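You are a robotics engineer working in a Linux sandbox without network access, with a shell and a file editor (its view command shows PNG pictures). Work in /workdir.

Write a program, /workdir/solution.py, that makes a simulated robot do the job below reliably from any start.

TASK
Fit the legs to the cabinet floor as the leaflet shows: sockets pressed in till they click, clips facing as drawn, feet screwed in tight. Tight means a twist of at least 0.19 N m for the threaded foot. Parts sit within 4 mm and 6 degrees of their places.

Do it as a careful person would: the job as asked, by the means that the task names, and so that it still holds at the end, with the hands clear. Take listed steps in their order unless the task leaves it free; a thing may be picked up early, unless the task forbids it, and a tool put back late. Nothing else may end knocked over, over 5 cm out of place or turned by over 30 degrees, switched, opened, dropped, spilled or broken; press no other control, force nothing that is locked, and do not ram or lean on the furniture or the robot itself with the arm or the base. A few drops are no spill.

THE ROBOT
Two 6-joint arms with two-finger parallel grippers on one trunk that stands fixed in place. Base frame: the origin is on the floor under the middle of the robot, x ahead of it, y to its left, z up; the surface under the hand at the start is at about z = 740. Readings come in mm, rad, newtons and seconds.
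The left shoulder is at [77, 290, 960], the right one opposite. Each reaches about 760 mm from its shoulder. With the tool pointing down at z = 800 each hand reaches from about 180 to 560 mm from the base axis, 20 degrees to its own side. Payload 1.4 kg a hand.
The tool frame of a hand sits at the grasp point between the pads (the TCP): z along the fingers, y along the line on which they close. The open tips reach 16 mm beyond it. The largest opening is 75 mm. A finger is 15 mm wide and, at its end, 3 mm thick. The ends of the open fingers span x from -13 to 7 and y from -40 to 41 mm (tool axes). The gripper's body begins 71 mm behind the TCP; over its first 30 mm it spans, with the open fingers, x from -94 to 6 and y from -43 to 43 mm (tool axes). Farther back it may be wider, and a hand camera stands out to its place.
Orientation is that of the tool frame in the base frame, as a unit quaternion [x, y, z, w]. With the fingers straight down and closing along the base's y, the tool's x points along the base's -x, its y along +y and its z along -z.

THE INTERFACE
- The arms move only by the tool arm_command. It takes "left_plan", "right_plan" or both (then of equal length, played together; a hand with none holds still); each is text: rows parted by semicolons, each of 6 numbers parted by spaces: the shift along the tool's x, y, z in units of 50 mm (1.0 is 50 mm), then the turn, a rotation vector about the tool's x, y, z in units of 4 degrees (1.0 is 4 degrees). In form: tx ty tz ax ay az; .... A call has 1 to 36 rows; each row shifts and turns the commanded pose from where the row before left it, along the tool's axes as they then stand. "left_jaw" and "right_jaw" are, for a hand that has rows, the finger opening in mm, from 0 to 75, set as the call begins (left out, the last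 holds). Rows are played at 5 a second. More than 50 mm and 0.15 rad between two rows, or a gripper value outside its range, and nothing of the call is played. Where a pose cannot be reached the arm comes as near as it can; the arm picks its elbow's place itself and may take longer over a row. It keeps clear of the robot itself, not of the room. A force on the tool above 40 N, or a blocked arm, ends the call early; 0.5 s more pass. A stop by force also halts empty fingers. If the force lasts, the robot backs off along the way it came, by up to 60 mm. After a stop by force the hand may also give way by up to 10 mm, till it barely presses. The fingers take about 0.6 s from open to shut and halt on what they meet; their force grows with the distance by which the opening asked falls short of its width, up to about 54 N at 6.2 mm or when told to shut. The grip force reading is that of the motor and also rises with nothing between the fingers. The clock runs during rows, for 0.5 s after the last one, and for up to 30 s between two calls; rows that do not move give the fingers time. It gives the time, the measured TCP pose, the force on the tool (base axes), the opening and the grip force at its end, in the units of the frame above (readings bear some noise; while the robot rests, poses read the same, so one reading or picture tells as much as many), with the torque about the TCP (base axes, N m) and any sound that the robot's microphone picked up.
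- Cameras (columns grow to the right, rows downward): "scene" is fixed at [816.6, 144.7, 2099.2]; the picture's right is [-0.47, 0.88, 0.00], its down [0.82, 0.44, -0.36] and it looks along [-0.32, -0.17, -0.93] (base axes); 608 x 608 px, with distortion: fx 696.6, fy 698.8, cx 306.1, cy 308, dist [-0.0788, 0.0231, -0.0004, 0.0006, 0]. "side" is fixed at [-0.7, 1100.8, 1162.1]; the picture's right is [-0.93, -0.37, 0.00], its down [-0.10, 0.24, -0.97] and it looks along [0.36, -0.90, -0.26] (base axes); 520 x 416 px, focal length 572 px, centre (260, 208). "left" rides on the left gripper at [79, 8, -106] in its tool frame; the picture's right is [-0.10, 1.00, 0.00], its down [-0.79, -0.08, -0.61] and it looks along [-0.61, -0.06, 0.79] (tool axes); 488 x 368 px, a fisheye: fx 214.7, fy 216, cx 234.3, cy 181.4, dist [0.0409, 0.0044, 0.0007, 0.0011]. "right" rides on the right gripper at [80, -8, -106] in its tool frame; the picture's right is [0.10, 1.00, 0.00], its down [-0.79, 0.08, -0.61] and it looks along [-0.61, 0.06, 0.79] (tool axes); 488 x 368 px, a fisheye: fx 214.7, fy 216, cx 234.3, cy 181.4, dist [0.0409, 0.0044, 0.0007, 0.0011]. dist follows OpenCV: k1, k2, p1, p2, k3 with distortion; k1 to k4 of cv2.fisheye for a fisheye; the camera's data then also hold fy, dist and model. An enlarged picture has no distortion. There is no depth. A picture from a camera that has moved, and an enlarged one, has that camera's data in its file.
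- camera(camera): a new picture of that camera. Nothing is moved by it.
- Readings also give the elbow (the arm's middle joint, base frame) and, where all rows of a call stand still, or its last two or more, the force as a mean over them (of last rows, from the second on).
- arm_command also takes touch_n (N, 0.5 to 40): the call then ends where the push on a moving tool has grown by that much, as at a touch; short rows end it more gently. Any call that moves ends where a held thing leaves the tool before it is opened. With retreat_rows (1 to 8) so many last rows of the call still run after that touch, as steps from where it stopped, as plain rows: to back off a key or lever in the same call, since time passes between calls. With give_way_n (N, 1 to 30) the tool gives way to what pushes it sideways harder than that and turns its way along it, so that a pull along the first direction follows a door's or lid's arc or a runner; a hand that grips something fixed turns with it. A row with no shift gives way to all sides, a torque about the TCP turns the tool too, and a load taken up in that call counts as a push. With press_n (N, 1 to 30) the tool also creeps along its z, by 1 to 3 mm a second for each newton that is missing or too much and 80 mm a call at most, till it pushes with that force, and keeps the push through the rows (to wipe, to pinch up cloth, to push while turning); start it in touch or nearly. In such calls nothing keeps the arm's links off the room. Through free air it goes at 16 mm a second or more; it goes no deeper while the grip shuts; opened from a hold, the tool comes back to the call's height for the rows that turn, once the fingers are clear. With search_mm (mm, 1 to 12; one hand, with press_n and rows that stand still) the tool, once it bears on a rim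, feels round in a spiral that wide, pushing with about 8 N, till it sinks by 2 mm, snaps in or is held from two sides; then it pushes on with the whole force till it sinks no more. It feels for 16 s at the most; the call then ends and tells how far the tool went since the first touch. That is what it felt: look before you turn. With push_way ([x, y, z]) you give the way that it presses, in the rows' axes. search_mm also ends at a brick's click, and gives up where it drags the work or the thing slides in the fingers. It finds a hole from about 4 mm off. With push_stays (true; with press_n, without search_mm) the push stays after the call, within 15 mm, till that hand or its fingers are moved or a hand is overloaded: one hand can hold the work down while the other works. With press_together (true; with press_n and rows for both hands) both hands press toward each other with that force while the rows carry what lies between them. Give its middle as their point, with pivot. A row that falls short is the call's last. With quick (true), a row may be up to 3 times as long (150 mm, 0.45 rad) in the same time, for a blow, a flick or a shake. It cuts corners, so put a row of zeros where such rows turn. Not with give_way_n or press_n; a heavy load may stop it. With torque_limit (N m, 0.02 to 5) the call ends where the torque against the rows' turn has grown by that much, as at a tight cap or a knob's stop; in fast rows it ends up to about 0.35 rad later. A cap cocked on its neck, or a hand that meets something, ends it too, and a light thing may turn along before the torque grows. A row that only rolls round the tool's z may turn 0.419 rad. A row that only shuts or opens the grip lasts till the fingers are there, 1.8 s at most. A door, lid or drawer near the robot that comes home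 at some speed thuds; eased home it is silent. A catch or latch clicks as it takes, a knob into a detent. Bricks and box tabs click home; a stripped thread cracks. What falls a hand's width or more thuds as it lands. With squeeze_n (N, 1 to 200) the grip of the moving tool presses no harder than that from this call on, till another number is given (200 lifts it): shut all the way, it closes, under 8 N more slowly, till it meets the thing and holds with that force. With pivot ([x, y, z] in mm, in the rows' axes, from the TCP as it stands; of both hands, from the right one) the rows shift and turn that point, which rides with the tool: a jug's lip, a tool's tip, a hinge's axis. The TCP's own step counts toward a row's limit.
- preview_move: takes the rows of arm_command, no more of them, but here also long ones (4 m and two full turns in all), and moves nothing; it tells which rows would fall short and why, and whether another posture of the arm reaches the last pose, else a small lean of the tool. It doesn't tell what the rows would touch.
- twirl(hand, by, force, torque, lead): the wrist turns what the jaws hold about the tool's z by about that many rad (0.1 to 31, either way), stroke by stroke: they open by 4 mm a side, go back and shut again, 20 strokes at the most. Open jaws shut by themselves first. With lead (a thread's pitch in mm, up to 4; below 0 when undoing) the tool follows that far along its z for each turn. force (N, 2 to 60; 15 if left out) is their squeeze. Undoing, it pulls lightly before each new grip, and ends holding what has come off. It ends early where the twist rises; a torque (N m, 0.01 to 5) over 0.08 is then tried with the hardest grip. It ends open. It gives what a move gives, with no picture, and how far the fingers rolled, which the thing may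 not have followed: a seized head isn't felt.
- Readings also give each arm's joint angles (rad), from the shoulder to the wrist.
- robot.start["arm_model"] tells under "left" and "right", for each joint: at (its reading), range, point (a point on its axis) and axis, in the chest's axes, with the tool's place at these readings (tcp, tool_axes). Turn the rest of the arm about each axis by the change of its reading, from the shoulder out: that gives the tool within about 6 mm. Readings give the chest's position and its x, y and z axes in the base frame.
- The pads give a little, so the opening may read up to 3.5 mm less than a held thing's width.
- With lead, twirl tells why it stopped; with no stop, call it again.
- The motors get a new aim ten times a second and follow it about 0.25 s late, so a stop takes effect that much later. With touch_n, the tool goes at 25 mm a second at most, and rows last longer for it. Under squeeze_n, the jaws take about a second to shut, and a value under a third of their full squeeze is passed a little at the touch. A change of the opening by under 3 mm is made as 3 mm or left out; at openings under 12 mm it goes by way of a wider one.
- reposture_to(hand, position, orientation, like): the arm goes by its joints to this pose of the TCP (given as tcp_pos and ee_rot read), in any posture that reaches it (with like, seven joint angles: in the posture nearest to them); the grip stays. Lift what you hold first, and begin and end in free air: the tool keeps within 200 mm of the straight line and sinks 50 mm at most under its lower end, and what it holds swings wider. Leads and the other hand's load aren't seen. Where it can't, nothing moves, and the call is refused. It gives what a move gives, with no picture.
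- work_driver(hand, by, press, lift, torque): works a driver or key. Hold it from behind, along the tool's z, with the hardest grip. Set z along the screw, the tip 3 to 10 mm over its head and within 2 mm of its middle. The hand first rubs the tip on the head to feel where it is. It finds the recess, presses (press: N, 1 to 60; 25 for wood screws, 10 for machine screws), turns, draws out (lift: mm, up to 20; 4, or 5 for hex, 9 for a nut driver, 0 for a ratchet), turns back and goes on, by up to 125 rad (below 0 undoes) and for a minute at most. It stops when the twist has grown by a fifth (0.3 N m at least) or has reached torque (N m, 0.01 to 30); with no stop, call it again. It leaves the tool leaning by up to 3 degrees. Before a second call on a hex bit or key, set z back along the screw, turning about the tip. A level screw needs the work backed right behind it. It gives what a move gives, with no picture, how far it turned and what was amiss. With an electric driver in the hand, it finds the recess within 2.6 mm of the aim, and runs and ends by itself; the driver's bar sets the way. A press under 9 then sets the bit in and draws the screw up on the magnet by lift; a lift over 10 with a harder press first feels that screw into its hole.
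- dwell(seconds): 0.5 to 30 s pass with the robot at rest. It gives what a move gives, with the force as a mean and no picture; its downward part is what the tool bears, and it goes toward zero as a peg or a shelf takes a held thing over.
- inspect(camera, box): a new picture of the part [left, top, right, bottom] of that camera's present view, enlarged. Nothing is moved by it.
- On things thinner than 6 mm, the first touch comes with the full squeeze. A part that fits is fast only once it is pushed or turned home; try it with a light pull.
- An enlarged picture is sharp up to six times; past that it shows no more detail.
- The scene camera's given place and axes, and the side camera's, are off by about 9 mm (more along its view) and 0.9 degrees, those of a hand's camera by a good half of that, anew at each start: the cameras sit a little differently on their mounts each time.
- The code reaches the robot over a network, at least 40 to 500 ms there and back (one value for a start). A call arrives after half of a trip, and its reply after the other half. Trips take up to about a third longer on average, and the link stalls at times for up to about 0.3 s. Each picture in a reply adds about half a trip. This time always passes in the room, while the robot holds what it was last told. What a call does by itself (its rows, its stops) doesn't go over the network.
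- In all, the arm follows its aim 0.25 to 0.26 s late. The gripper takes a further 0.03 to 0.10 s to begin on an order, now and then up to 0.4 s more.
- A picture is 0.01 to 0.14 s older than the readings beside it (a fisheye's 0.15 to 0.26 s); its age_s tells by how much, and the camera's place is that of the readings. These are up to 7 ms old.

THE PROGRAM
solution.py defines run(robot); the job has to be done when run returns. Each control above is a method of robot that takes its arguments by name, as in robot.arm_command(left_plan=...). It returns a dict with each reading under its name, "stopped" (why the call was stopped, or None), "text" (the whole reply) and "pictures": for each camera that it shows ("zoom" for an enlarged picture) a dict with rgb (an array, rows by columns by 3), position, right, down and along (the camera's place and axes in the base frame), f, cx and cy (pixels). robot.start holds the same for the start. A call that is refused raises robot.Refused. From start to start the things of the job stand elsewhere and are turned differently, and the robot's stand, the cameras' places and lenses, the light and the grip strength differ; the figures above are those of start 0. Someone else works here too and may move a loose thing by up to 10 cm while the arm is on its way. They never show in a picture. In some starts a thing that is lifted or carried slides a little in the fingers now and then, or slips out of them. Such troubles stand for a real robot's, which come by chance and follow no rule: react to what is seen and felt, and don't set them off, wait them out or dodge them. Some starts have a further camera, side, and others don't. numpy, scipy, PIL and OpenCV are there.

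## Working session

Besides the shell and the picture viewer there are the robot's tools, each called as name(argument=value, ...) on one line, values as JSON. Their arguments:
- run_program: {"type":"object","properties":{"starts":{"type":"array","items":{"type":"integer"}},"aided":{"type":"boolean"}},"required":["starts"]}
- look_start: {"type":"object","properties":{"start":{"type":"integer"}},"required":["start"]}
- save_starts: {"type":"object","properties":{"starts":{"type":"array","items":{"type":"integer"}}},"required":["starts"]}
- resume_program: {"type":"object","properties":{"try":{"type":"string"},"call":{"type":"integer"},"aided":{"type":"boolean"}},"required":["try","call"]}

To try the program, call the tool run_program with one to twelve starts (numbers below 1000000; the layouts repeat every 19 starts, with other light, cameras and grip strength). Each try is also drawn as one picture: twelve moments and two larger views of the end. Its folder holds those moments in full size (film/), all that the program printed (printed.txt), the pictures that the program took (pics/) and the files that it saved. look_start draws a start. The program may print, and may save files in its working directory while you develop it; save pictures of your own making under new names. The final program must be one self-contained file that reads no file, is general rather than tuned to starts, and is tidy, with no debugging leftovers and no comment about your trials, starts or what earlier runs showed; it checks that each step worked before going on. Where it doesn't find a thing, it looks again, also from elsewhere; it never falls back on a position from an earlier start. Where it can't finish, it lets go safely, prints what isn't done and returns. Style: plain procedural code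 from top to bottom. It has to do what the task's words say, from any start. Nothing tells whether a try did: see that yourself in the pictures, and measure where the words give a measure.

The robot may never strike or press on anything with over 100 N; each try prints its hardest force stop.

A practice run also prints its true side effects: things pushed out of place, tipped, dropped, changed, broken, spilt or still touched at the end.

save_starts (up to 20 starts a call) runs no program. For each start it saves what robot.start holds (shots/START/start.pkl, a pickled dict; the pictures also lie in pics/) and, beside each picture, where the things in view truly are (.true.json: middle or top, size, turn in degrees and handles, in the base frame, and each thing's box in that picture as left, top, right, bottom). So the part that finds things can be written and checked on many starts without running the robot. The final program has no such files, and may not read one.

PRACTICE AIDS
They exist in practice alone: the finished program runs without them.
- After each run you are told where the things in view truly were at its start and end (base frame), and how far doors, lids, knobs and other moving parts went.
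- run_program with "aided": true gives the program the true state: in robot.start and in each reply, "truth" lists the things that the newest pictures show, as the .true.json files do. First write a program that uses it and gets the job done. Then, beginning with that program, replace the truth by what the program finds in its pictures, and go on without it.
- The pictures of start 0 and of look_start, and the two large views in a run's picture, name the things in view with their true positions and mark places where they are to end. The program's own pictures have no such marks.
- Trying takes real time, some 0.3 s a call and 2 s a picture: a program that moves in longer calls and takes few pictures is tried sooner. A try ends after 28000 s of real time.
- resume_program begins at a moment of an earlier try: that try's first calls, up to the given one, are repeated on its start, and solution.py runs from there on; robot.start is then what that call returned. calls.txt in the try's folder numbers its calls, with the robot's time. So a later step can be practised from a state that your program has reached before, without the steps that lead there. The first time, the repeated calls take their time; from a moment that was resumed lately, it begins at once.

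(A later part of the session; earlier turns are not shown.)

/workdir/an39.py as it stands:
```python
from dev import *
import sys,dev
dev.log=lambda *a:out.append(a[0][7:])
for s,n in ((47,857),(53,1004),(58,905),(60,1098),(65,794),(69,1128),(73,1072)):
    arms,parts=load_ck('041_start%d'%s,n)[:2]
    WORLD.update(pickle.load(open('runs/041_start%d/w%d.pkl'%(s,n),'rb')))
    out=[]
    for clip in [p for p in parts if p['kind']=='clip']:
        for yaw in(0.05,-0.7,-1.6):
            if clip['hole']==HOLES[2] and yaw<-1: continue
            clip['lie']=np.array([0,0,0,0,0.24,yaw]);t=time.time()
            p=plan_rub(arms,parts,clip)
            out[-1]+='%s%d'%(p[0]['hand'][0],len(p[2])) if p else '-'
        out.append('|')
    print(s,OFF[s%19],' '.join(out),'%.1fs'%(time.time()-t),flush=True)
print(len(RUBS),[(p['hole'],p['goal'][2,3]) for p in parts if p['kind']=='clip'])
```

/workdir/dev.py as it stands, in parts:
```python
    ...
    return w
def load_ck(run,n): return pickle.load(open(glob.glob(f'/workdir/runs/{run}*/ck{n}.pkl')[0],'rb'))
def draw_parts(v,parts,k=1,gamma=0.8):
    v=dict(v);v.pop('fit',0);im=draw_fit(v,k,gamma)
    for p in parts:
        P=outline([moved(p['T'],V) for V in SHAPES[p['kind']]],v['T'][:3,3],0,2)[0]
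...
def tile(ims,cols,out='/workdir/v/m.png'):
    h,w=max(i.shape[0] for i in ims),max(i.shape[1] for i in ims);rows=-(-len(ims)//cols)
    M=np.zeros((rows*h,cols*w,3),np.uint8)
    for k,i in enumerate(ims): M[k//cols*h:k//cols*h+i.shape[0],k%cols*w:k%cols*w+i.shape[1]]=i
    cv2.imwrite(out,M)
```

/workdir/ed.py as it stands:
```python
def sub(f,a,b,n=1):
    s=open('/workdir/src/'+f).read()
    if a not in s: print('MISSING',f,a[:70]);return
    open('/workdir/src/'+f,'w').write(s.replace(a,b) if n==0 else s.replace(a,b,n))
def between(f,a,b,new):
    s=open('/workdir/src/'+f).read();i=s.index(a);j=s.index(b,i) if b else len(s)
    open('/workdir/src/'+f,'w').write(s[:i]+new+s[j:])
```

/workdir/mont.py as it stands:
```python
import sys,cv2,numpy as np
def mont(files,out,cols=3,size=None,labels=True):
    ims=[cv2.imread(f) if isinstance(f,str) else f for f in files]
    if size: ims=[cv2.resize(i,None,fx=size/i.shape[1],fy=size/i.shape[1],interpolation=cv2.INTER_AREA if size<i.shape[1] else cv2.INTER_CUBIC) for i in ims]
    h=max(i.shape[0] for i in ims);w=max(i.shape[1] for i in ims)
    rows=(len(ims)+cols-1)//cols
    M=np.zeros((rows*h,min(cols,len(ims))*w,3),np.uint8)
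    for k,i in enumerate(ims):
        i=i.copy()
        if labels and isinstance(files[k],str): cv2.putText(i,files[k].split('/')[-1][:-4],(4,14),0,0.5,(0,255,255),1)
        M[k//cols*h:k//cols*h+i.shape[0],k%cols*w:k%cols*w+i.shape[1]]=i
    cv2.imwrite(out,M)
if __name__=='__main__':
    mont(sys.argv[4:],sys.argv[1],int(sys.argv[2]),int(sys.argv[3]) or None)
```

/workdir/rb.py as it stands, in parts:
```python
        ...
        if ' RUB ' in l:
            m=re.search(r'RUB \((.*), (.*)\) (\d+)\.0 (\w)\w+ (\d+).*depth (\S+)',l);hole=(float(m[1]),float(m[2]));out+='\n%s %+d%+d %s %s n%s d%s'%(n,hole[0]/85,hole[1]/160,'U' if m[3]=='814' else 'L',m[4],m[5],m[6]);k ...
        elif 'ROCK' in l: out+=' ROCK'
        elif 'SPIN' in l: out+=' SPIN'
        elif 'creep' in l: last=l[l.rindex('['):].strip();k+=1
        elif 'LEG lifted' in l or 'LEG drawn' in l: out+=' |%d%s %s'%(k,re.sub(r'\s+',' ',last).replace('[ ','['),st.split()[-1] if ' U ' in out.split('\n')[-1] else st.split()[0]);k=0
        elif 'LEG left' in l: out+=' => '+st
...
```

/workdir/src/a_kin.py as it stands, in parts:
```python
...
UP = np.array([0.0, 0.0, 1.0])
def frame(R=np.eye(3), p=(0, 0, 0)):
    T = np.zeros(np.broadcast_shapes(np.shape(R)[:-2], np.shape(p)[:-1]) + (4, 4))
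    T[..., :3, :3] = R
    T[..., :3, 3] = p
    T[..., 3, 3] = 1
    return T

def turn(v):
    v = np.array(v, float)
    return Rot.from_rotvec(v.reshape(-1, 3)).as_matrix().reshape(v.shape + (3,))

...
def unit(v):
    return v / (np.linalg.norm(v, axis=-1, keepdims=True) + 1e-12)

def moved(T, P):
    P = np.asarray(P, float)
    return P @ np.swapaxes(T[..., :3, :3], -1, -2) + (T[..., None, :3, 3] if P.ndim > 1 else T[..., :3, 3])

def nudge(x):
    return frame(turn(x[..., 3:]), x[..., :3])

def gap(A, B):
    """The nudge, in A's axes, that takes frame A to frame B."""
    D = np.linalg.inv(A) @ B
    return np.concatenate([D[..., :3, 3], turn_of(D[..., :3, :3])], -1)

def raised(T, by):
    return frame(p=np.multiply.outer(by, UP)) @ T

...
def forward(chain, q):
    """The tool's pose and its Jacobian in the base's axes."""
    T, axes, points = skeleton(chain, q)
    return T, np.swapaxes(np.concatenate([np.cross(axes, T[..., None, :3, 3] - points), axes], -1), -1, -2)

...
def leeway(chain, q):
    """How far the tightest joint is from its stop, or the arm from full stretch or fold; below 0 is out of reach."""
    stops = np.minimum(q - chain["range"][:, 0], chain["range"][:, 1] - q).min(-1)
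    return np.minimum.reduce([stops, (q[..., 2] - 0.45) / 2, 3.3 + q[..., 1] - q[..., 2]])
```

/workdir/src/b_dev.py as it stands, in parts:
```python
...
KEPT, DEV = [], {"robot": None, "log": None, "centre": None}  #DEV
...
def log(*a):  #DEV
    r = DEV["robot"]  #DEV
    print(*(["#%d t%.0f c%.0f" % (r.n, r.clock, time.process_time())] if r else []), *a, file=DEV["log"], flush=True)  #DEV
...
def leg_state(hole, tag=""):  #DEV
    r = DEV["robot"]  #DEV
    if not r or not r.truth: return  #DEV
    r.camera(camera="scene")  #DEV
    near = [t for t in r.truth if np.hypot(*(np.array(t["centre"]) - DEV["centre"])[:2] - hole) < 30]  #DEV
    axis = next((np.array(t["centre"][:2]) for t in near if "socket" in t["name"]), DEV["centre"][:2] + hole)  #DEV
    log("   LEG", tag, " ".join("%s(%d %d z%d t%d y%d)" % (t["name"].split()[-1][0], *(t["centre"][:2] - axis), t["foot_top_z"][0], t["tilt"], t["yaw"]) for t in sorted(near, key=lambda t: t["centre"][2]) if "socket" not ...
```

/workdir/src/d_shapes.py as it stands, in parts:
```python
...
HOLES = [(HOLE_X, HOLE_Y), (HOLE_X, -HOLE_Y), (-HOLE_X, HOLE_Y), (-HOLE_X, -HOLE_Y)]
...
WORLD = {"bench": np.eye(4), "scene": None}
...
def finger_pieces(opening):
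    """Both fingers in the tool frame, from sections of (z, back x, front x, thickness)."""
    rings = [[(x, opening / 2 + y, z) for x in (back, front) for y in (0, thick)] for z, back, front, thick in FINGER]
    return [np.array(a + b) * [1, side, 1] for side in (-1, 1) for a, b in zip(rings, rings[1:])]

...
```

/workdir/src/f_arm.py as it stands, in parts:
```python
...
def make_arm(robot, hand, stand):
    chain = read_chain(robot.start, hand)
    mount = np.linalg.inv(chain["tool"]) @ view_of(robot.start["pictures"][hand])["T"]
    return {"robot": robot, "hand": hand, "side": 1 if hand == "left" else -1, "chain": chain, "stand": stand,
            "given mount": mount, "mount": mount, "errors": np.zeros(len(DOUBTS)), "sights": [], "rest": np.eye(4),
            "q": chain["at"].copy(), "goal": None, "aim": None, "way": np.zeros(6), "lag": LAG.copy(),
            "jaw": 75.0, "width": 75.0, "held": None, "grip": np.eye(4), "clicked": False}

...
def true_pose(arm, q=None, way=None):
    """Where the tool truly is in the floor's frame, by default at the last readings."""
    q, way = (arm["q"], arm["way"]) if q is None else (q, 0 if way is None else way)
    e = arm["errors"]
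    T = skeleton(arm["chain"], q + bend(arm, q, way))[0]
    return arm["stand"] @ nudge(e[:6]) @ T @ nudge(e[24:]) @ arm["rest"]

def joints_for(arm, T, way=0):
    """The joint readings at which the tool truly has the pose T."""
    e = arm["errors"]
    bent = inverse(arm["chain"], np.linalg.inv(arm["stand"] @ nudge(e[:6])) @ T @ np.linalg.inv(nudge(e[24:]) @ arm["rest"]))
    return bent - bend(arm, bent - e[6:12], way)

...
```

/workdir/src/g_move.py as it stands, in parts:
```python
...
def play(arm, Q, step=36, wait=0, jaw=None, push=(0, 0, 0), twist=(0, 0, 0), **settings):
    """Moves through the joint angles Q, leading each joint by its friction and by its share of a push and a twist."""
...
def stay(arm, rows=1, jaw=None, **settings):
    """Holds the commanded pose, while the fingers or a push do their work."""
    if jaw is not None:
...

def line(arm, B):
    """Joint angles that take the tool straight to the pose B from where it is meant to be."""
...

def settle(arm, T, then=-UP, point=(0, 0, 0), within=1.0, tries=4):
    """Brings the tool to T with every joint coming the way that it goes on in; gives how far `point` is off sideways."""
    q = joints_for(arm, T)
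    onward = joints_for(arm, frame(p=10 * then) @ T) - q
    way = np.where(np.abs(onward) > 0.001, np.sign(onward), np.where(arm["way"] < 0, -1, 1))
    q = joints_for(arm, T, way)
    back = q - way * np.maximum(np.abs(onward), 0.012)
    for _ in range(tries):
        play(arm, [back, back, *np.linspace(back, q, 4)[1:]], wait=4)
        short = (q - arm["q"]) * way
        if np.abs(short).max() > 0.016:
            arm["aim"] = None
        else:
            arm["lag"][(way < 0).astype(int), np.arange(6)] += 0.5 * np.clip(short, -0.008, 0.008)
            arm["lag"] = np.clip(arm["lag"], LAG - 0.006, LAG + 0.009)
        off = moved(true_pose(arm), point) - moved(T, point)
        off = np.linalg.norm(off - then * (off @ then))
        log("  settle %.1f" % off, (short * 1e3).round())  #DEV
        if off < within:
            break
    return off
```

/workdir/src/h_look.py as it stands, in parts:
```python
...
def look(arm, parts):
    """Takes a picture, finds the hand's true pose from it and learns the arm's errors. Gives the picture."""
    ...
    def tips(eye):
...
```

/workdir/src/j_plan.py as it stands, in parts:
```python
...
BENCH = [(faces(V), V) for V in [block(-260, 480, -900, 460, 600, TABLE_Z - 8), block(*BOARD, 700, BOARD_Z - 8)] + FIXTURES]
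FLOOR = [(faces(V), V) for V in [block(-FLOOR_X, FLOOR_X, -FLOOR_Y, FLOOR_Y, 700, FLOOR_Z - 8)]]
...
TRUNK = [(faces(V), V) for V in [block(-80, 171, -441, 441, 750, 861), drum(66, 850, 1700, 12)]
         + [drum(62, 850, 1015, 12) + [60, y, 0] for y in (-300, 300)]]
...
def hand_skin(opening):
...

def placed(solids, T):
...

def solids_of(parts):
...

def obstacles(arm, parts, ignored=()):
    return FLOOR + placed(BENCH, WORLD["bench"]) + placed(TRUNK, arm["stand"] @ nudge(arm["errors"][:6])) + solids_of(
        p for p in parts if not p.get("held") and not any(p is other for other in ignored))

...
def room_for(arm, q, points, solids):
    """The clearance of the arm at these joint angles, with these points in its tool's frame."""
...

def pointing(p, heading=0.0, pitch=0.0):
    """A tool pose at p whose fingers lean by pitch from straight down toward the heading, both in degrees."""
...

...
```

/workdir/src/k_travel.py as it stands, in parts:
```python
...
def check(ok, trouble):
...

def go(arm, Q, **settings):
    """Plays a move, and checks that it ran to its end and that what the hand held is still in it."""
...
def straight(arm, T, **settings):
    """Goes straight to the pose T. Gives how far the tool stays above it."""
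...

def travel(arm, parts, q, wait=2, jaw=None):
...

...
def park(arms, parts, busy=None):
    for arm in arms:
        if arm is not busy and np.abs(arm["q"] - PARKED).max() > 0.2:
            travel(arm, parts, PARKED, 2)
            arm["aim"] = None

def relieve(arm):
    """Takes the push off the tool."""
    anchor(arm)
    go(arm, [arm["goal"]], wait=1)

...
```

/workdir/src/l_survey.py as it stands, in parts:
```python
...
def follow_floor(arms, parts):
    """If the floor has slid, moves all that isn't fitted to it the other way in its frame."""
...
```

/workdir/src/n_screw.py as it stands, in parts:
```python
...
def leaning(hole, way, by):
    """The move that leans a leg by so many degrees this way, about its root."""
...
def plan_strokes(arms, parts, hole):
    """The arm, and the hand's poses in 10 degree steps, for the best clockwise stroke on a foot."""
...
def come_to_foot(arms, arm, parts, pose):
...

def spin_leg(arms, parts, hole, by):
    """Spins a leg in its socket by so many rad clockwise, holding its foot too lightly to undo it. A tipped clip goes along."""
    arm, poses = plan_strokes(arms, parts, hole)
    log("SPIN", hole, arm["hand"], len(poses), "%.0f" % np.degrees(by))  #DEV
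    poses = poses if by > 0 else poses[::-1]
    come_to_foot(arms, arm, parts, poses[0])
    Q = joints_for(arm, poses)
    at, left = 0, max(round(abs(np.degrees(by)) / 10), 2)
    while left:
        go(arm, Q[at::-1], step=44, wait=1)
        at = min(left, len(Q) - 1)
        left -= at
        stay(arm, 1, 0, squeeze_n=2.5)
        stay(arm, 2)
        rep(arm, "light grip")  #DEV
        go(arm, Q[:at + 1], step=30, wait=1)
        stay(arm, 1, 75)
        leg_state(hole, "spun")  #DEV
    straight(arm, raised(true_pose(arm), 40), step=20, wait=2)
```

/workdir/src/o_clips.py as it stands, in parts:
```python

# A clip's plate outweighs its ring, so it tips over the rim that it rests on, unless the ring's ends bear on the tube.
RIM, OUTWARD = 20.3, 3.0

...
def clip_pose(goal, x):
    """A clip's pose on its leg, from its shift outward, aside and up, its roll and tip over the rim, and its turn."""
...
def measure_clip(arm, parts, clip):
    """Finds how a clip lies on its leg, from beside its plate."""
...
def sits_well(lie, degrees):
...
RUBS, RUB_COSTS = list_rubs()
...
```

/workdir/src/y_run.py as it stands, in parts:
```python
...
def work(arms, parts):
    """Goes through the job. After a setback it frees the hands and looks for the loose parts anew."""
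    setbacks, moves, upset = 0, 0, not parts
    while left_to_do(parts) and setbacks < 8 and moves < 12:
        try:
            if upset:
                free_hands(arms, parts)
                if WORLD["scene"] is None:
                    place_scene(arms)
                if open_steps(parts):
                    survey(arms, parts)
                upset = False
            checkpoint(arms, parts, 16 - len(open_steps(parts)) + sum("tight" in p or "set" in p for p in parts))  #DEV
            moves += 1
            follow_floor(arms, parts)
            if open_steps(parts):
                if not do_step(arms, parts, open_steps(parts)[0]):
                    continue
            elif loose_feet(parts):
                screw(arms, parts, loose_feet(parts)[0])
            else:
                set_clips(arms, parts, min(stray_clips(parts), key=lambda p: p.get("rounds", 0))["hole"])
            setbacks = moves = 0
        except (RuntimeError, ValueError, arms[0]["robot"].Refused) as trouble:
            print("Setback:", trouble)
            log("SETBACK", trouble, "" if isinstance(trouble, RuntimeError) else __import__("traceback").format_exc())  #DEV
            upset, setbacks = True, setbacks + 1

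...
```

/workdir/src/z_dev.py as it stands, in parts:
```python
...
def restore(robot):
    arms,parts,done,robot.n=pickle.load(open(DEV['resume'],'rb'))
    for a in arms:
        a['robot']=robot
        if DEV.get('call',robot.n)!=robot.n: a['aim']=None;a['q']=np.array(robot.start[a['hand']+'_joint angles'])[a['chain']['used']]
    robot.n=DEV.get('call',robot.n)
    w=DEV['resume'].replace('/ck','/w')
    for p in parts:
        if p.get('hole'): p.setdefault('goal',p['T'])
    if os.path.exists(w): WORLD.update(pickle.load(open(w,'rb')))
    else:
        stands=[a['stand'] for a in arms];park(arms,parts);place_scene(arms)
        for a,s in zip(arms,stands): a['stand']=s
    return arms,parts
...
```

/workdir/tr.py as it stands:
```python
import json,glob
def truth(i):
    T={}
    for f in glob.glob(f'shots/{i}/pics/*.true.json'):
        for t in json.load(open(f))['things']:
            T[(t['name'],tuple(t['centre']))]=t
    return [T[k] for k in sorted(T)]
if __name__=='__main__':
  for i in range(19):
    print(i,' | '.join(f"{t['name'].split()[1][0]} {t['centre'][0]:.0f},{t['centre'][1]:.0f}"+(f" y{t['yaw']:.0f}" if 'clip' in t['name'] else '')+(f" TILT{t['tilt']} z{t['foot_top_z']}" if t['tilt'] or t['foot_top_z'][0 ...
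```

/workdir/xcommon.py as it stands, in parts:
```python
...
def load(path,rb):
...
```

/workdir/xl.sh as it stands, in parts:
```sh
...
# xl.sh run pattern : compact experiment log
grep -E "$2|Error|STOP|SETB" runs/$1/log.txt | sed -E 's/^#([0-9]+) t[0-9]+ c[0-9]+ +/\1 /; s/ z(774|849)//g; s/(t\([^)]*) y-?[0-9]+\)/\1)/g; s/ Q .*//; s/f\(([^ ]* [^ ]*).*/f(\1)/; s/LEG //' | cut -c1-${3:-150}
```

```bash
cd /workdir
cat > an48.py <<'E'
from dev import *
def list_rubs():
    side, lean, spin = (v.ravel() for v in np.meshgrid(np.radians(np.arange(-105, 106, 15)), np.arange(5, 56, 7), np.arange(0, 360, 15)))
    tools = frame(turn(np.radians(lean)[:, None] * np.column_stack([-np.sin(side), np.cos(side), 0 * side]))) @ pointing([0, 0, 0], spin)
    V = np.vstack(finger_pieces(0)[::2]).reshape(2, 2, 4, 3)[:, :, 1::2]
    P = moved(tools, np.linspace(V[:, 0], V[:, 1], 16).reshape(-1, 3))
    low = P[..., 2].min(1)
    touch = P[np.arange(len(P)), np.where(P[..., 2] < low[:, None] + 7, P[..., 0], np.inf).argmin(1)]
    tools[:, :3, 3] = np.column_stack([36 - touch[:, 0], -touch[:, 1], 6 - low])
    aside = np.array([0, -8, 8, -15, 15])
    costs = ((lean / 25) ** 2 + (aside[:, None] / 6) ** 2).ravel()
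    return (frame(p=np.outer(aside, [0, 1, 0]))[:, None] @ tools).reshape(-1, 4, 4), costs,np.tile(np.column_stack([np.degrees(side),lean,spin]),(5,1))
R,C,I=list_rubs();print(len(R))
for s,n in ((58,905),(53,1004),(60,1098),(65,794)):
  arms,parts=load_ck('041_start%d'%s,n)[:2]
  WORLD.update(pickle.load(open('runs/041_start%d/w%d.pkl'%(s,n),'rb')))
  for clip in [p for p in parts if p['kind']=='clip' and p['goal'][0,0]<-0.5]:
    for arm in arms:
        S=obstacles(arm,parts,[clip]);tr=S[len(FLOOR)+len(BENCH):][:4];S=[x for x in S if not any(x is t for t in tr)]
        Q=joints_for(arm, clip['goal'] @ frame(p=[(-1.5, 0, 0), (5, 0, -5), (5, 0, 25)]) @ R[:, None])
        sp=leeway(arm['chain'],Q).min(1);k=np.flatnonzero(sp>0.04)
        if not len(k): continue
        room=room_for(arm,Q[k,0],hand_skin(0),S);k=k[room>2];room=room[room>2]
        if not len(k): continue
        room=np.minimum(room,room_for(arm,Q[k,2],hand_skin(0),S));body=room_for(arm,Q[k,1],hand_skin(0),tr)
        ok=room>2;print(s,clip['hole'],arm['hand'],'n body>2,6,10:',[(ok&(body>b)).sum() for b in(2,6,10)],end=' ')
        for j in np.argsort(-np.minimum(body,12)-np.minimum(room,5)+C[k[:]]/2+50*~ok)[:2]: print(I[k[j]],'y%.0f'%[0,-8,8,-15,15][k[j]//(len(R)//5)],'sp%.2f room%.0f body%.0f'%(sp[k[j]],room[j],body[j]),end=' ')
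        print()
E
time python3 an48.py
```

```text
14400
58 (-85.0, 160.0) left n body>2,6,10: [np.int64(631), np.int64(318), np.int64(73)] [-15.  19. 105.] y0 sp0.76 room5 body9 [-30.  19.  90.] y0 sp0.73 room8 body9 
58 (-85.0, 160.0) right n body>2,6,10: [np.int64(1578), np.int64(1245), np.int64(876)] [-60.   5. 345.] y0 sp0.35 room6 body17 [-15.   5.   0.] y0 sp0.09 room7 body14 
58 (-85.0, -160.0) left n body>2,6,10: [np.int64(13), np.int64(3), np.int64(0)] [-90.  47. 180.] y-15 sp0.60 room7 body8 [-105.   33.   45.] y-15 sp0.38 room4 body7 
58 (-85.0, -160.0) right n body>2,6,10: [np.int64(229), np.int64(87), np.int64(29)] [ 75.  26. 285.] y8 sp0.16 room3 body13 [-75.  40. 195.] y-8 sp0.50 room4 body20 
53 (-85.0, 160.0) left n body>2,6,10: [np.int64(878), np.int64(418), np.int64(141)] [-60.  19.  75.] y-8 sp0.48 room4 body14 [-60.  19. 240.] y-8 sp0.32 room4 body13 
53 (-85.0, 160.0) right n body>2,6,10: [np.int64(543), np.int64(250), np.int64(64)] [ 60.  19. 285.] y8 sp0.60 room4 body13 [ 45.  19. 285.] y0 sp0.56 room4 body11 
53 (-85.0, -160.0) left n body>2,6,10: [np.int64(28), np.int64(6), np.int64(1)] [-90.  47. 180.] y-15 sp0.70 room7 body9 [-105.   54.   45.] y-8 sp0.71 room8 body7 
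53 (-85.0, -160.0) right n body>2,6,10: [np.int64(15), np.int64(2), np.int64(1)] [-105.   54.  180.] y-15 sp0.12 room3 body11 [-90.  47. 180.] y-15 sp0.26 room7 body6 
60 (-85.0, 160.0) left n body>2,6,10: [np.int64(581), np.int64(285), np.int64(61)] [-15.  19. 105.] y0 sp0.80 room5 body9 [-30.  19.  90.] y0 sp0.76 room8 body9 
60 (-85.0, 160.0) right n body>2,6,10: [np.int64(852), np.int64(438), np.int64(191)] [ 45.  19. 285.] y0 sp0.67 room4 body13 [-45.  19. 240.] y-8 sp0.17 room6 body13 
60 (-85.0, -160.0) left n body>2,6,10: [np.int64(5), np.int64(2), np.int64(0)] [-90.  47. 180.] y-15 sp0.59 room7 body9 [-105.   33.   45.] y-15 sp0.35 room4 body7 
60 (-85.0, -160.0) right n body>2,6,10: [np.int64(27), np.int64(6), np.int64(3)] [-105.   54.  180.] y-15 sp0.20 room3 body12 [-90.  47. 195.] y-15 sp0.36 room9 body9 
65 (-85.0, 160.0) left n body>2,6,10: [np.int64(1105), np.int64(531), np.int64(195)] [90. 12. 45.] y8 sp0.41 room6 body12 [105.  12.  30.] y8 sp0.41 room5 body12 
65 (-85.0, 160.0) right n body>2,6,10: [np.int64(358), np.int64(169), np.int64(22)] [-105.   12.  300.] y-15 sp0.13 room6 body11 [ 75.  19. 135.] y15 sp0.22 room5 body11 
65 (-85.0, -160.0) left n body>2,6,10: [np.int64(36), np.int64(21), np.int64(11)] [-105.   54.   60.] y-8 sp0.56 room4 body13 [-90.  47. 195.] y-15 sp0.48 room9 body12 
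65 (-85.0, -160.0) right n body>2,6,10: [np.int64(1), np.int64(0), np.int64(0)] [-90.  47. 180.] y-15 sp0.41 room7 body5 [-105.   12.  315.] y-8 sp0.38 room6 body-1 
real	0m28.727s
user	0m38.403s
sys	0m4.459s
```

```bash
cd /workdir; python3 - <<'E'
s=open('an48.py').read()
s=s.replace("R,C,I=list_rubs();print(len(R))","""end, swing, pitch, back = (v.ravel() for v in np.meshgrid([-1, 1], np.arange(0, 51, 10), np.arange(10, 66, 5), [0, 1]))
R = pointing(np.column_stack([0 * end + 36, 21.7 * end, 0 * end + 13]), end * (swing - 90) + 180 * back, pitch * (1 - 2 * back))
R = R @ frame(p=np.column_stack([0 * end + 2, 3.5 * np.sign(R[:, 0, 1]), 0 * end - 4]))
C=(pitch/25)**2+((swing-25)/15)**2;I=np.column_stack([end,swing,pitch,back]);print(len(R))""").replace("'y%.0f'%[0,-8,8,-15,15][k[j]//(len(R)//5)],","").replace("[(ok&(body>b)).sum() for","[int((ok&(body>b)).sum()) for").replace("np.minimum(body,12)","np.minimum(body,20)")
open('an49.py','w').write(s)
E
time python3 an49.py
```

```text
288
58 (-85.0, 160.0) left n body>2,6,10: [44, 34, 29] [-1 40 50  1] sp0.70 room6 body26 [-1 30 55  0] sp0.51 room5 body21 
58 (-85.0, 160.0) right n body>2,6,10: [44, 44, 44] [ 1 20 35  1] sp0.07 room6 body28 [ 1 20 40  1] sp0.07 room11 body30 
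58 (-85.0, -160.0) left n body>2,6,10: [9, 7, 7] [-1 30 60  0] sp0.56 room6 body20 [-1 30 65  0] sp0.59 room3 body21 
58 (-85.0, -160.0) right n body>2,6,10: [60, 60, 60] [ 1 20 30  1] sp0.50 room6 body28 [-1 20 30  1] sp0.37 room6 body27 
53 (-85.0, 160.0) left n body>2,6,10: [49, 39, 28] [-1 30 50  1] sp0.65 room10 body21 [-1 30 55  1] sp0.67 room9 body23 
53 (-85.0, 160.0) right n body>2,6,10: [29, 25, 21] [ 1 40 50  1] sp0.31 room6 body30 [ 1 30 55  0] sp0.67 room5 body27 
53 (-85.0, -160.0) left n body>2,6,10: [14, 10, 10] [-1 40 55  1] sp0.12 room7 body30 [-1 30 60  0] sp0.65 room6 body21 
53 (-85.0, -160.0) right n body>2,6,10: [43, 27, 20] [-1 30 50  1] sp0.09 room10 body21 [ 1 30 50  1] sp0.46 room10 body21 
60 (-85.0, 160.0) left n body>2,6,10: [36, 32, 25] [-1 40 50  1] sp0.75 room6 body23 [-1 40 55  1] sp0.68 room6 body24 
60 (-85.0, 160.0) right n body>2,6,10: [35, 34, 26] [ 1 30 45  1] sp0.29 room9 body22 [ 1 30 50  1] sp0.30 room10 body24 
60 (-85.0, -160.0) left n body>2,6,10: [7, 7, 5] [-1 30 60  0] sp0.54 room6 body20 [-1 40 65  0] sp0.47 room3 body25 
60 (-85.0, -160.0) right n body>2,6,10: [47, 44, 28] [-1 30 45  1] sp0.23 room6 body23 [ 1 30 45  1] sp0.40 room6 body23 
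65 (-85.0, 160.0) left n body>2,6,10: [55, 47, 47] [-1 20 35  1] sp0.34 room6 body20 [-1 30 45  1] sp0.66 room9 body28 
65 (-85.0, 160.0) right n body>2,6,10: [28, 26, 22] [ 1 40 50  1] sp0.47 room6 body23 [ 1 40 55  1] sp0.50 room7 body23 
65 (-85.0, -160.0) left n body>2,6,10: [16, 11, 11] [-1 20 55  0] sp0.56 room6 body22 [-1 30 60  0] sp0.53 room6 body27 
65 (-85.0, -160.0) right n body>2,6,10: [31, 18, 16] [ 1 40 55  1] sp0.29 room7 body21 [-1 40 55  1] sp0.16 room7 body22 
real	0m0.994s
user	0m1.588s
sys	0m0.036s
```

```bash
cd /workdir; cp src/o_clips.py o_clips_face047.py; python3 - <<'E'
from ed import *
f='o_clips.py'
between(f,'def list_rubs','RUBS, RUB_COSTS','''def list_rubs():
    """The tool's poses in a clip's frame in which the flat of the shut fingers just touches a corner of its plate, and their costs."""
    end, swing, pitch, back = (v.ravel() for v in np.meshgrid([-1, 1], np.arange(0, 51, 5), np.arange(10, 71, 5), [0, 1]))
    tools = pointing(np.column_stack([0 * end + 36, 21.7 * end, 0 * end + 13]), end * (swing - 90) + 180 * back, pitch * (1 - 2 * back))
    tools = tools @ frame(p=np.column_stack([0 * end + 2, 3.5 * np.sign(tools[:, 0, 1]), 0 * end - 4]))
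    return tools, (pitch / 35) ** 2 + ((swing - 25) / 12) ** 2

''')
E
timeout 550 python3 an39.py
```

```text
47 (100, 50) 3.7r2 4.1r6 inf- | 10.7l2 41.3l3 | 4.0l2 5.4r6 | inf- 33.1l4 36.0l9 | 0.2s
53 (0, 50) inf- 33.4l4 35.7l9 | inf- 41.4r3 | 4.7l2 14.2l6 | 4.1r2 9.3r6 inf- | 0.1s
58 (0, 0) 4.8r2 13.5l6 | inf- 33.4l4 35.6l9 | inf- 47.3r3 | 4.0r2 6.6r6 inf- | 0.0s
60 (0, 0) 5.0r2 13.6l6 | 4.2r2 6.8r6 inf- | inf- 33.3l4 35.6l9 | inf- 47.3r3 | 0.2s
65 (0, 0) 4.4l2 14.7l6 | 5.3r2 7.9r6 inf- | inf- 33.3l4 35.6l9 | inf- 47.3r3 | 0.2s
69 (150, 50) inf- 33.2l4 39.7l8 | 3.9r2 4.2r6 13.3r11 | 4.0l2 5.5r6 | 9.3r2 9.1l6 | 0.2s
73 (150, 150) 3.6r2 7.6r6 7.6r11 | 4.3l2 5.6r6 | inf- 33.1l4 39.7l8 | 10.0r2 12.4l6 | 0.1s
572 [((-85.0, -160.0), np.float64(800.0)), ((-85.0, 160.0), np.float64(814.0)), ((85.0, 160.0), np.float64(800.0)), ((-85.0, 160.0), np.float64(800.0))]
```

```bash
cd /workdir; cat > an50.py <<'E'
from dev import *
s,n=58,905
arms,parts=load_ck('041_start%d'%s,n)[:2]
WORLD.update(pickle.load(open('runs/041_start%d/w%d.pkl'%(s,n),'rb')))
clip=next(p for p in parts if p['kind']=='clip' and p['hole']==(85,160))
arm=arms[0];S=obstacles(arm,parts,[clip])
Q=joints_for(arm, clip['goal'] @ frame(p=[(-2, 0, 0), (7, 0, -5), (7, 0, 25)]) @ RUBS[:, None])
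sp=leeway(arm['chain'],Q).min(1);k=np.flatnonzero(sp>0.04);print(len(k))
room=np.array([room_for(arm,Q[k,j],hand_skin(0),S) for j in range(3)]).T
for j in np.argsort(-room.min(1))[:5]:
    i=k[j];print(RUBS[i,:3,2],RUBS[i,:3,0],sp[i],room[j],[[(n,round(float(room_for(arm,Q[i,m][None],hand_skin(0),[x])[0]))) for n,x in enumerate(S) if room_for(arm,Q[i,m][None],hand_skin(0),[x])[0]<6] for m in range(3)])
print(len(FLOOR),len(BENCH),len(TRUNK))
print([(p['kind'],p['T'][:3,3].round()) for p in parts if p['hole']==(85,160)])
E
python3 an50.py
```

```text
232
[ 0.61 -0.61 -0.5 ] [ 0.35 -0.35  0.87] 0.5452059353103089 [7.33 2.33 5.02] [[], [(0, 2)], [(42, 5)]]
[ 0.58 -0.58 -0.57] [ 0.41 -0.41  0.82] 0.625088290227771 [10.49  7.67  1.3 ] [[], [], [(42, 1)]]
[ 0.66 -0.56 -0.5 ] [ 0.38 -0.32  0.87] 0.5049597741477136 [7.33 2.33 1.03] [[], [(0, 2)], [(42, 1)]]
[ 0.41 -0.49 -0.77] [ 0.49 -0.59  0.64] 0.5507262370096351 [4.48 0.29 0.29] [[(42, 4)], [(31, 1), (37, 0), (39, 4), (48, 4)], [(37, 0), (42, 2), (47, 5)]]
[ 0.45 -0.45 -0.77] [ 0.54 -0.54  0.64] 0.6622147089659922 [ 4.08 -0.55 -0.56] [[(39, 5), (42, 4)], [(39, -1), (41, 5)], [(42, -1)]]
1 14 4
[('socket', array([ 85., 160., 759.])), ('clip', array([ 85., 160., 800.])), ('tube', array([ 85., 160., 774.])), ('foot', array([ 85., 160., 848.]))]
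```

```bash
cd /workdir; grep -E "creep|RUB|LEG (lifted)" runs/047_start49/log.txt | sed -E 's/ t[0-9]+ c[0-9]+ +/ /; s/LEG lifted.*/--/; s/RUB.*(left|right).*/RUB \1/; s/ +/ /g; s/\. / /g; s/\.\]/]/; s/\[ /[/g; s/#[0-9]+ creep //' | head -75 | tr '\n' ' ' | sed 's/#[0-9]* RUB/\nRUB/g; s/#[0-9]* --/\n    /g'
```

```text
RUB right [0 1 -1 5 0 -3] [-1 -1.1 -1 ] [1 -3 -3 6 -0 -2] [-0.9 -0.8 -0.3] [1 -3 -3 5 -0 -2] [-1.1 -0.7 -0.2] 
     [3 1 -6 -3 3 3] [-0.5 1.5 -1 ] 
RUB right [3 -2 6 -7 -6 -0] [-0.9 -0.3 -2.3] [2 -3 -2 -4 -12 0] [-1.6 -2.5 -1.8] 
     [-0 1 -8 -0 0 -3] [-1.2 2.6 -2 ] 
RUB right [0 0 2 7 5 -6] [-1 -1.1 -2 ] [-0 -5 3 3 4 -6] [-1 -0.7 -0.4] [-1 -4 1 1 4 -6] [-1.1 -0.8 -0.1] 
     
RUB left [3 -10 -23 -25 2 -1] [-0.8 1.1 -1.2] [2 -10 -23 -22 2 0] [-1.4 0.8 -1.1] 
     [-5 -1 -3 -12 -3 4] [-0.3 -0 -0.1] 
RUB left [1 -2 -8 -12 -1 1] [-1.7 0.3 -1 ] 
     [1 3 1 -1 -7 4] [-1.1 -0.2 -1.4] [1 2 1 -1 -7 -4] [-1.1 -0.5 -1.1] [0 2 -0 -2 -9 -6] [-1.2 -0.5 -1.1] 
RUB left [3 -1 -3 -5 -0 4] [-0.4 0 -0.4] [2 -1 -3 -5 -0 4] [-0.5 -0.1 -0.3] [2 -3 -6 -10 -1 1] [-0.5 -0.8 -0.2] 
     [-6 -3 -8 -8 7 5] [0.5 0.5 -1.2] [-5 -4 -8 -10 5 -4] [-0.1 -0.5 -0.7] 
RUB left [-5 0 8 6 -0 -6] [-0.2 -1.5 -1.9] [-5 -2 2 -3 -0 -6] [-0.9 -1.4 -0.6] 
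     [7 2 6 -1 7 9] [-1.1 -3.6 -0.9] [-2 -2 -2 -7 -2 -5] [-1.5 -1.3 0.4] 
RUB left [4 -0 -4 -7 -0 4] [-0.7 -0.2 -0.7] [3 -1 -5 -11 -0 1] [-0.9 -0.7 -0.7] 
     [-5 6 4 -10 3 8] [-0.9 -2.8 -1.3] [-4 -5 -7 -21 2 -4] [-1.4 -2.9 -0.2] 
RUB left [3 2 -1 -8 2 -5] [-1.3 -1.1 -1.1] [2 1 -1 -8 2 -5] [-1.4 -1.2 -0.8] 
     [-3 5 9 -5 11 3] [-1.1 -3.3 -0.9] [-6 -3 -5 -11 7 -3] [-1.2 -1.1 -0.8] [-3 -4 -5 -11 7 -6] [-1.9 -1.2 -0.6] 
RUB left [-1 -1 -1 -13 5 -1] [-0.9 -1.8 -0.5] 
     [-3 -5 -6 4 6 -1] [-0.7 -2.1 -0.4] [-4 -5 -6 4 4 -2] [-1 -2.3 -0.2] [-4 -5 -6 4 3 -5] [-1.2 -2.4 -0.1] 
RUB right [1 1 -6 2 -4 0] [-1 -2.2 0.3] 
     [2 10 18 17 3 6] [-1 -0 -1.1] [-1 -4 -10 -8 -6 0] [-0.8 0.6 -0.8] 
RUB left [-5 -2 3 -4 -0 -3] [-1.4 1.4 -1.6] [-4 -5 -3 -11 -2 -3] [-1.7 1.4 -1.3] 
     [-5 -4 -3 -21 -7 -7] [1.6 -0.6 -2.4] 
RUB left [-3 -2 2 -6 1 -2] [-0 1.3 -0.4] [-5 -3 -2 -11 1 -4] [-0.8 1.5 0.5] 
     [-4 -7 -1 12 -1 -3] [0.1 1.4 1.5] [-4 -7 -4 6 -1 -3] [-0.1 1.4 1.1] 
```

```bash
cd /workdir; python3 - <<'E'
from ed import *
f='o_clips.py'
between(f,'def list_rubs',None,'''def face_rubs():
    """The tool's poses in a clip's frame in which the shut fingertips just touch the face of its plate, and their costs."""
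    side, lean, spin, y = (v.ravel() for v in np.meshgrid(
        np.radians(np.arange(-90, 91, 15)), np.arange(10, 56, 7.5), np.arange(0, 360, 20), [0, -10, 10]))
    tools = frame(turn(np.radians(lean)[:, None] * np.column_stack([-np.sin(side), np.cos(side), 0 * side]))) @ pointing([0, 0, 0], spin)
    fingers = np.vstack(finger_pieces(0)[::2])
    first = fingers[moved(tools, fingers)[..., 0].argmin(1)]
    tools[:, :3, 3] = np.column_stack([0 * y + 36, y, 0 * y + 9]) - (tools[:, :3, :3] @ first[..., None])[..., 0]
    good = (first[:, 2] > 0) & (tools[:, 0, 0] < 0.35)
    return tools[good], ((lean / 25) ** 2 + (y / 6) ** 2)[good]

def corner_rubs():
    """The same for the flat of the fingers at a corner of the plate, which needs less room in front of it."""
    end, swing, pitch, back = (v.ravel() for v in np.meshgrid([-1, 1], np.arange(0, 51, 5), np.arange(10, 71, 5), [0, 1]))
    tools = pointing(np.column_stack([0 * end + 36, 21.7 * end, 0 * end + 13]), end * (swing - 90) + 180 * back, pitch * (1 - 2 * back))
    tools = tools @ frame(p=np.column_stack([0 * end + 2, 3.5 * np.sign(tools[:, 0, 1]), 0 * end - 4]))
    return tools, 1 + (pitch / 35) ** 2 + ((swing - 25) / 12) ** 2

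RUBS, RUB_COSTS = map(np.concatenate, zip(face_rubs(), corner_rubs()))
# How far inward the fingers go at each new try. Too little doesn't level the clip, too much makes the leg swing back.
DEPTHS = (1.0, 0.3, 1.7, 0.7, 2.3, -0.3)

def plan_rub(arms, parts, clip):
    """The arm, its pose at a clip's plate and the turns through which to rub the clip, as far toward its goal as one rub can."""
    yaw = clip["lie"][5]
    poses = clip["goal"] @ frame(turn(np.outer(np.linspace(yaw, 0, int(abs(yaw) / 0.17) + 1 + (abs(yaw) > 0.045)), UP)))
    best = (np.inf,)
    for arm in arms:
        solids = obstacles(arm, parts, [clip], 6)
        cost, alive = RUB_COSTS.copy(), np.arange(len(RUBS))
        cost[:-572] += DEV.get("corner", 0)  #DEV
        used = clip.get("rubs", [])
        for hand, tool in used[:len(used) // len(DEPTHS) * len(DEPTHS)]:
            cost += 0.6 * (hand == arm["hand"]) * (np.abs(RUBS - tool)[:, :3, :3].max((1, 2)) < 0.4)
        spare, room = np.full((2, len(RUBS)), np.inf)
        for i, pose in enumerate(poses):
            Q = joints_for(arm, pose @ frame(p=[(-2, 0, 0), (6, 0, -5), (6, 0, 20)]) @ RUBS[alive, None])
            spare[alive] = np.minimum(spare[alive], leeway(arm["chain"], Q).min(1))
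            Q, alive = Q[spare[alive] > 0.04], alive[spare[alive] > 0.04]
            for k in range(3):
                if len(alive):
                    room[alive] = np.minimum(room[alive], room_for(arm, Q[:, k], hand_skin(0), solids))
                    Q, alive = Q[room[alive] > 3], alive[room[alive] > 3]
            if not len(alive):
                break
            total = cost[alive] + 300 / (room[alive] ** 2 + 5) + 0.25 / spare[alive] + (i < len(poses) - 1) * (12 + 4 * (len(poses) - i))
            if total.min() < best[0] and (i > 1 or i == len(poses) - 1):
                best = (total.min(), arm, RUBS[alive[total.argmin()]], poses[:i + 1])
    log("  plan %.1f" % best[0])  #DEV
    return best[1:]

def creep(arm, Q, step):
    """Moves slowly through Q, and then leads on those joints that friction has kept short of its end."""
    go(arm, Q, step=step, wait=2)
    for _ in range(2):
        short = np.maximum((Q[-1] - arm["q"]) * arm["way"], 0) * arm["way"]
        if np.linalg.norm(forward(arm["chain"], arm["q"])[1][:3] @ short) < 1.2:
            break
        go(arm, [arm["goal"] + 0.7 * short], step=step, wait=2)
    log("  creep", ((Q[-1] - arm["q"]) * arm["way"] * 1e3).round(), DEV["where"]())  #DEV

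def rub(arms, parts, clip, arm, tool, poses):
    """Pushes a clip's plate inward with the shut fingertips, lifts it level and draws it round by friction, and eases off."""
    at = lambda pose, out, up: pose @ frame(p=[out, 0, up]) @ tool
    depth = DEPTHS[len(clip.setdefault("rubs", [])) % len(DEPTHS)] if len(poses) == 1 else 2.2 + 0.6 * (len(clip.setdefault("rubs", [])) % 3)
    drop = 1 + 19 * np.clip(clip["lie"][4], 0, 0.26)
    log("RUB", clip["hole"], clip["goal"][2, 3], arm["hand"], len(poses), "x", tool[:3, 0], "z", tool[:3, 2], "y %.0f" % tool[1, 3], "depth %.1f drop %.1f" % (depth, drop))  #DEV
    tip = moved(np.linalg.inv(tool), [36, np.clip(tool[1, 3], -21.7, 21.7), 10])  #DEV
    DEV["where"] = lambda: (moved(np.linalg.inv(DEV["pose"]) @ true_pose(arm), tip) - moved(tool, tip)).round(1)  #DEV
    DEV["pose"] = poses[0]  #DEV
    park(arms, parts, arm)
    clip["rubs"].append((arm["hand"], tool))
    travel(arm, parts, joints_for(arm, at(poses[0], 6, 20)), 2, 0)
    straight(arm, at(poses[0], 7, -drop), step=12, wait=2)
    look(arm, parts)
    settle(arm, at(poses[0], 5, -drop), -poses[0][:3, 0], within=1.3, tries=3, run_up=4)
    log("  settled", DEV["where"]())  #DEV
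    creep(arm, [*line(arm, at(poses[0], 2 - depth / 2, -drop)), joints_for(arm, at(poses[0], -depth, 0), arm["way"])], 2)
    leg_state(clip["hole"], "lifted")  #DEV
    if len(poses) > 1:
        DEV["pose"] = poses[-1]  #DEV
        creep(arm, joints_for(arm, at(poses[1:], -depth, 0), arm["way"]), 4)
        leg_state(clip["hole"], "drawn")  #DEV
    straight(arm, at(poses[-1], 4, 0), step=1.2)
    straight(arm, at(poses[-1], 6, 20), step=12)
    leg_state(clip["hole"], "left")  #DEV
    clip.update(T=poses[-1], lie=gap(clip["goal"], poses[-1]))

def jog_leg(arms, parts, clip, by):
    """Leans a leg toward a clip's plate and spins it by so many rad, holding its foot too lightly to undo it.

    The clip tips, jams and goes along. The ring of a clip under it is left as far toward that plate as it goes.
    """
    hole, way = clip["hole"], unit(clip["T"][:3, 0] * [1, 1, 0])
    arm, poses = plan_strokes(arms, parts, hole)
    steps = min(int(abs(by) / np.radians(10)) + 1, len(poses) - 1)
    by = np.sign(by) * min(abs(by), np.radians(10) * steps)
    poses = poses[steps:] if by > 0 else poses[:-steps]
    pose = poses[np.abs(poses[:, :3, 1] @ way).argmax()]
    poses = frame(turn(np.outer(np.linspace(0, by, steps + 1), UP)) @ pose[:3, :3], pose[:3, 3])
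    log("JOG", hole, arm["hand"], "%.0f" % np.degrees(by))  #DEV
    come_to_foot(arms, arm, parts, pose)
    stay(arm, 1, 0, squeeze_n=4)
    stay(arm, 2)
    go(arm, joints_for(arm, leaning(hole, way, 5) @ poses[[0, *range(steps + 1)]]), step=8)
    leg_state(hole, "rocked")  #DEV
    go(arm, [joints_for(arm, leaning(hole, way, 1.5) @ poses[-1])], step=4, wait=2)
    stay(arm, 2, 75)
    straight(arm, raised(true_pose(arm), 40), step=20)
    leg_state(hole, "righted")  #DEV
    clip["lie"][4:] = 0.26, clip["lie"][5] + by
    clip["T"] = clip_pose(clip["goal"], clip["lie"])

def set_clips(arms, parts, hole):
    """Brings a leg's clips, which screwing drags round and tips, level and to face as drawn."""
    clips = sorted((p for p in parts if p["kind"] == "clip" and p.get("hole") == hole), key=lambda p: p["goal"][2, 3])
    lower, upper = clips[0], clips[-1]
    arm = arms[int(hole[1] < 0)]
    for clip in clips:
        clip["rounds"] = clip.get("rounds", 0) + 1
    for _ in range(8 * len(clips)):
        park(arms, parts, arm)
        follow_floor(arms, parts)
        for clip in clips[::-1]:
            measure_clip(arm, parts, clip)
        leg_state(hole, "seen")  #DEV
        upper["tries"] = upper.get("tries", 0) + 1
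        degrees = min(4.2 + 0.2 * upper["tries"] / len(clips), 5.2)
        if all(sits_well(clip["lie"], degrees) for clip in clips):
            for clip in clips:
                clip["set"] = True
            return
        # The upper clip's weight levels the lower one, and turning the lower one upsets the upper, unless that is far round.
        near = abs(upper["lie"][5]) < 0.35
        clip = lower if near and (abs(lower["lie"][5]) > np.radians(degrees - 0.8) or sits_well(upper["lie"], degrees)) else upper
        if near and clip is not lower:
            clip["aim"] = np.clip(clip.get("aim", 0.03) - 0.25 * clip["lie"][5] * ("aim" in clip), -0.08, 0.08)
            jog_leg(arms, parts, clip, clip["aim"] - clip["lie"][5])
            clip["lie"][5] = 0
        plan = plan_rub(arms, parts, clip)
        if plan:
            rub(arms, parts, clip, *plan)
        else:
            jog_leg(arms, parts, upper, -upper["lie"][5])
    check(False, "a clip doesn't stay as drawn")
''')
sub(f,'RIM, OUTWARD = 20.3, 3.0','RIM = 20.3')
sub(f,"# A clip's plate outweighs its ring, so it tips over the rim that it rests on, unless the ring's ends bear on the tube.","# A clip's plate all but outweighs its ring, so it tips over the rim that it rests on unless it lies well inward.")
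f='n_screw.py'
between(f,'\ndef spin_leg',None,'')
f='g_move.py'
sub(f,'within=1.0, tries=4):','within=1.0, tries=4, run_up=10):')
sub(f,'frame(p=10 * then) @ T) - q\n    way = np.where(np.abs(onward) > 0.001,','frame(p=run_up * then) @ T) - q\n    way = np.where(np.abs(onward) > 1e-4 * run_up,')
sub(f,'np.maximum(np.abs(onward), 0.012)','np.maximum(np.abs(onward), 0.004 + 8e-4 * run_up)')
sub(f,'''        if off < within:
            break''','''        if not within < off < 15:
            break''')
sub(f,'''            arm["aim"] = None
            log("STOP"''','''            arm["aim"] = None
            if "robot's body" in reply["text"]:
                arm["shy"], arm["way"] = arm["shy"] + 4, 0 * way
            log("STOP"''')
sub('f_arm.py','"clicked": False}','"clicked": False, "shy": 0.0}')
f='j_plan.py'
sub(f,'''def obstacles(arm, parts, ignored=()):
    return FLOOR + placed(BENCH, WORLD["bench"]) + placed(TRUNK, arm["stand"] @ nudge(arm["errors"][:6])) + solids_of(''','''def obstacles(arm, parts, ignored=(), shy=0):
    """What the arm has to keep clear of. It grows shy of the robot's body each time that it is stopped short of it."""
    trunk = [(F - [0, 0, 0, shy + arm["shy"]], V) for F, V in TRUNK]
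    return FLOOR + placed(BENCH, WORLD["bench"]) + placed(trunk, arm["stand"] @ nudge(arm["errors"][:6])) + solids_of(''')
f='k_travel.py'
sub(f,'''    go(arm, [arm["goal"]], wait=1)''','''    play(arm, [arm["goal"]], wait=1)''')
f='y_run.py'
sub(f,'''            setbacks = moves = 0
''','''            setbacks = moves = arms[0]["shy"] = arms[1]["shy"] = 0
''')
sub('z_dev.py',"        a['robot']=robot\n","        a['robot']=robot;a.setdefault('shy',0)\n")
sub('../dev.py',"def load_ck(run,n): return pickle.load(open(glob.glob(f'/workdir/runs/{run}*/ck{n}.pkl')[0],'rb'))","""def load_ck(run,n):
    f=glob.glob(f'/workdir/runs/{run}*/ck{n}.pkl')[0];c=pickle.load(open(f,'rb'));[a.setdefault('shy',0) for a in c[0]]
    if os.path.exists(f.replace('/ck','/w')): WORLD.update(pickle.load(open(f.replace('/ck','/w'),'rb')))
    return c""")
E
cat > exp.py <<'E'
real_work=work
def work(arms,parts):
    for trial in range(6):
        DEV['corner']=10*(trial%2==0)
        real_work(arms,parts)
        log('TRIAL END');[leg_state(h,'final') for h in (HOLES[0],HOLES[2],HOLES[3])]
        if DEV['robot'].n>1550: break
        for h in (HOLES[2],HOLES[3])[:1+trial%2]:
            cl=[p for p in parts if p['kind']=='clip' and p['hole']==h]
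            jog_leg(arms,parts,max(cl,key=lambda p:p['goal'][2,3]),-0.25-0.1*trial)
            for p in cl:
                for key in('set','rubs','tries','rounds','aim'): p.pop(key,0)
E
python3 build.py; timeout 500 python3 an39.py; sed -i "s/elif 'ROCK' in l: out+=' ROCK'/elif ' JOG ' in l: out+=' JOG'+l.split()[-1]\n        elif 'LEG righted' in l: out+='>'+c[-1][3]/; s/m=re.search(r'RUB /cr='C' if abs(float(l.split(' y ')[1].split()[0]))>19 else 'F';m=re.search(r'RUB /; s/,m\[4\],m\[5\],m\[6\])/,m[4]+cr,m[5],m[6])/; s/out+=' |%d%s %s'%(k,/out+=' |f%s%s %s'%(','.join(re.findall(r'f\\\\((\\\\S+) (\\\\S+)',l)[0]),/" rb.py; python3 rb.py 047 | head -3
```

```text
1977 lines
47 (100, 50) 3.7r2 3.8r6 4.3r11 | 2.3l2 2.3l6 | 3.0l2 4.7l6 | 2.4l2 3.3l6 37.4l10 | 0.3s
53 (0, 50) 2.2l2 2.5l6 6.2l11 | 2.3l2 2.4l6 | 6.2l2 10.2l6 | 5.7r2 12.5r6 39.5r7 | 1.4s
58 (0, 0) 5.7r2 7.3r6 | 2.3l2 2.6l6 9.3l11 | 2.6l2 2.6l6 | 5.0r2 7.4r6 33.1r8 | 1.3s
60 (0, 0) 6.0r2 10.2r6 | 5.4r2 8.7r6 38.6r7 | 2.3l2 2.6l6 9.3l11 | 2.6l2 2.6l6 | 1.6s
65 (0, 0) 6.0l2 11.8l6 | 7.8r2 13.0r6 40.3r7 | 2.3l2 2.7l6 9.4l11 | 2.6l2 2.6l6 | 1.6s
69 (150, 50) 2.9l2 4.3l6 40.9l9 | 2.7r2 2.8r6 3.5r11 | 2.6r2 3.7r6 | 2.3l2 2.5l6 | 1.6s
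73 (150, 150) 2.5l2 2.9r6 4.3r11 | 2.7l2 3.6l6 | 2.6l2 4.3l6 41.9l8 | 2.2l2 2.5l6 | 1.8s
2717 [((-85.0, -160.0), np.float64(800.0)), ((-85.0, 160.0), np.float64(814.0)), ((85.0, 160.0), np.float64(800.0)), ((-85.0, 160.0), np.float64(800.0))]
runs/047_start49/log.txt 
#911 -1-1 L rF n10 d2.0 |f0,-5[-1.1 -0.7 -0.2] r10/t3/-84 |f0,-1[-0.5 1.5 -1. ] r12/t0/-7 => r12/t0/-7 ; t0 y-97
#935 -1-1 L rF n2 d2.8 |f1,-1[-1.6 -2.5 -1.8] r11/t0/-11 |f0,-1[-1.2 2.6 -2. ] r12/t1/-1 => r12/t0/-1 ; t14 y-90
```

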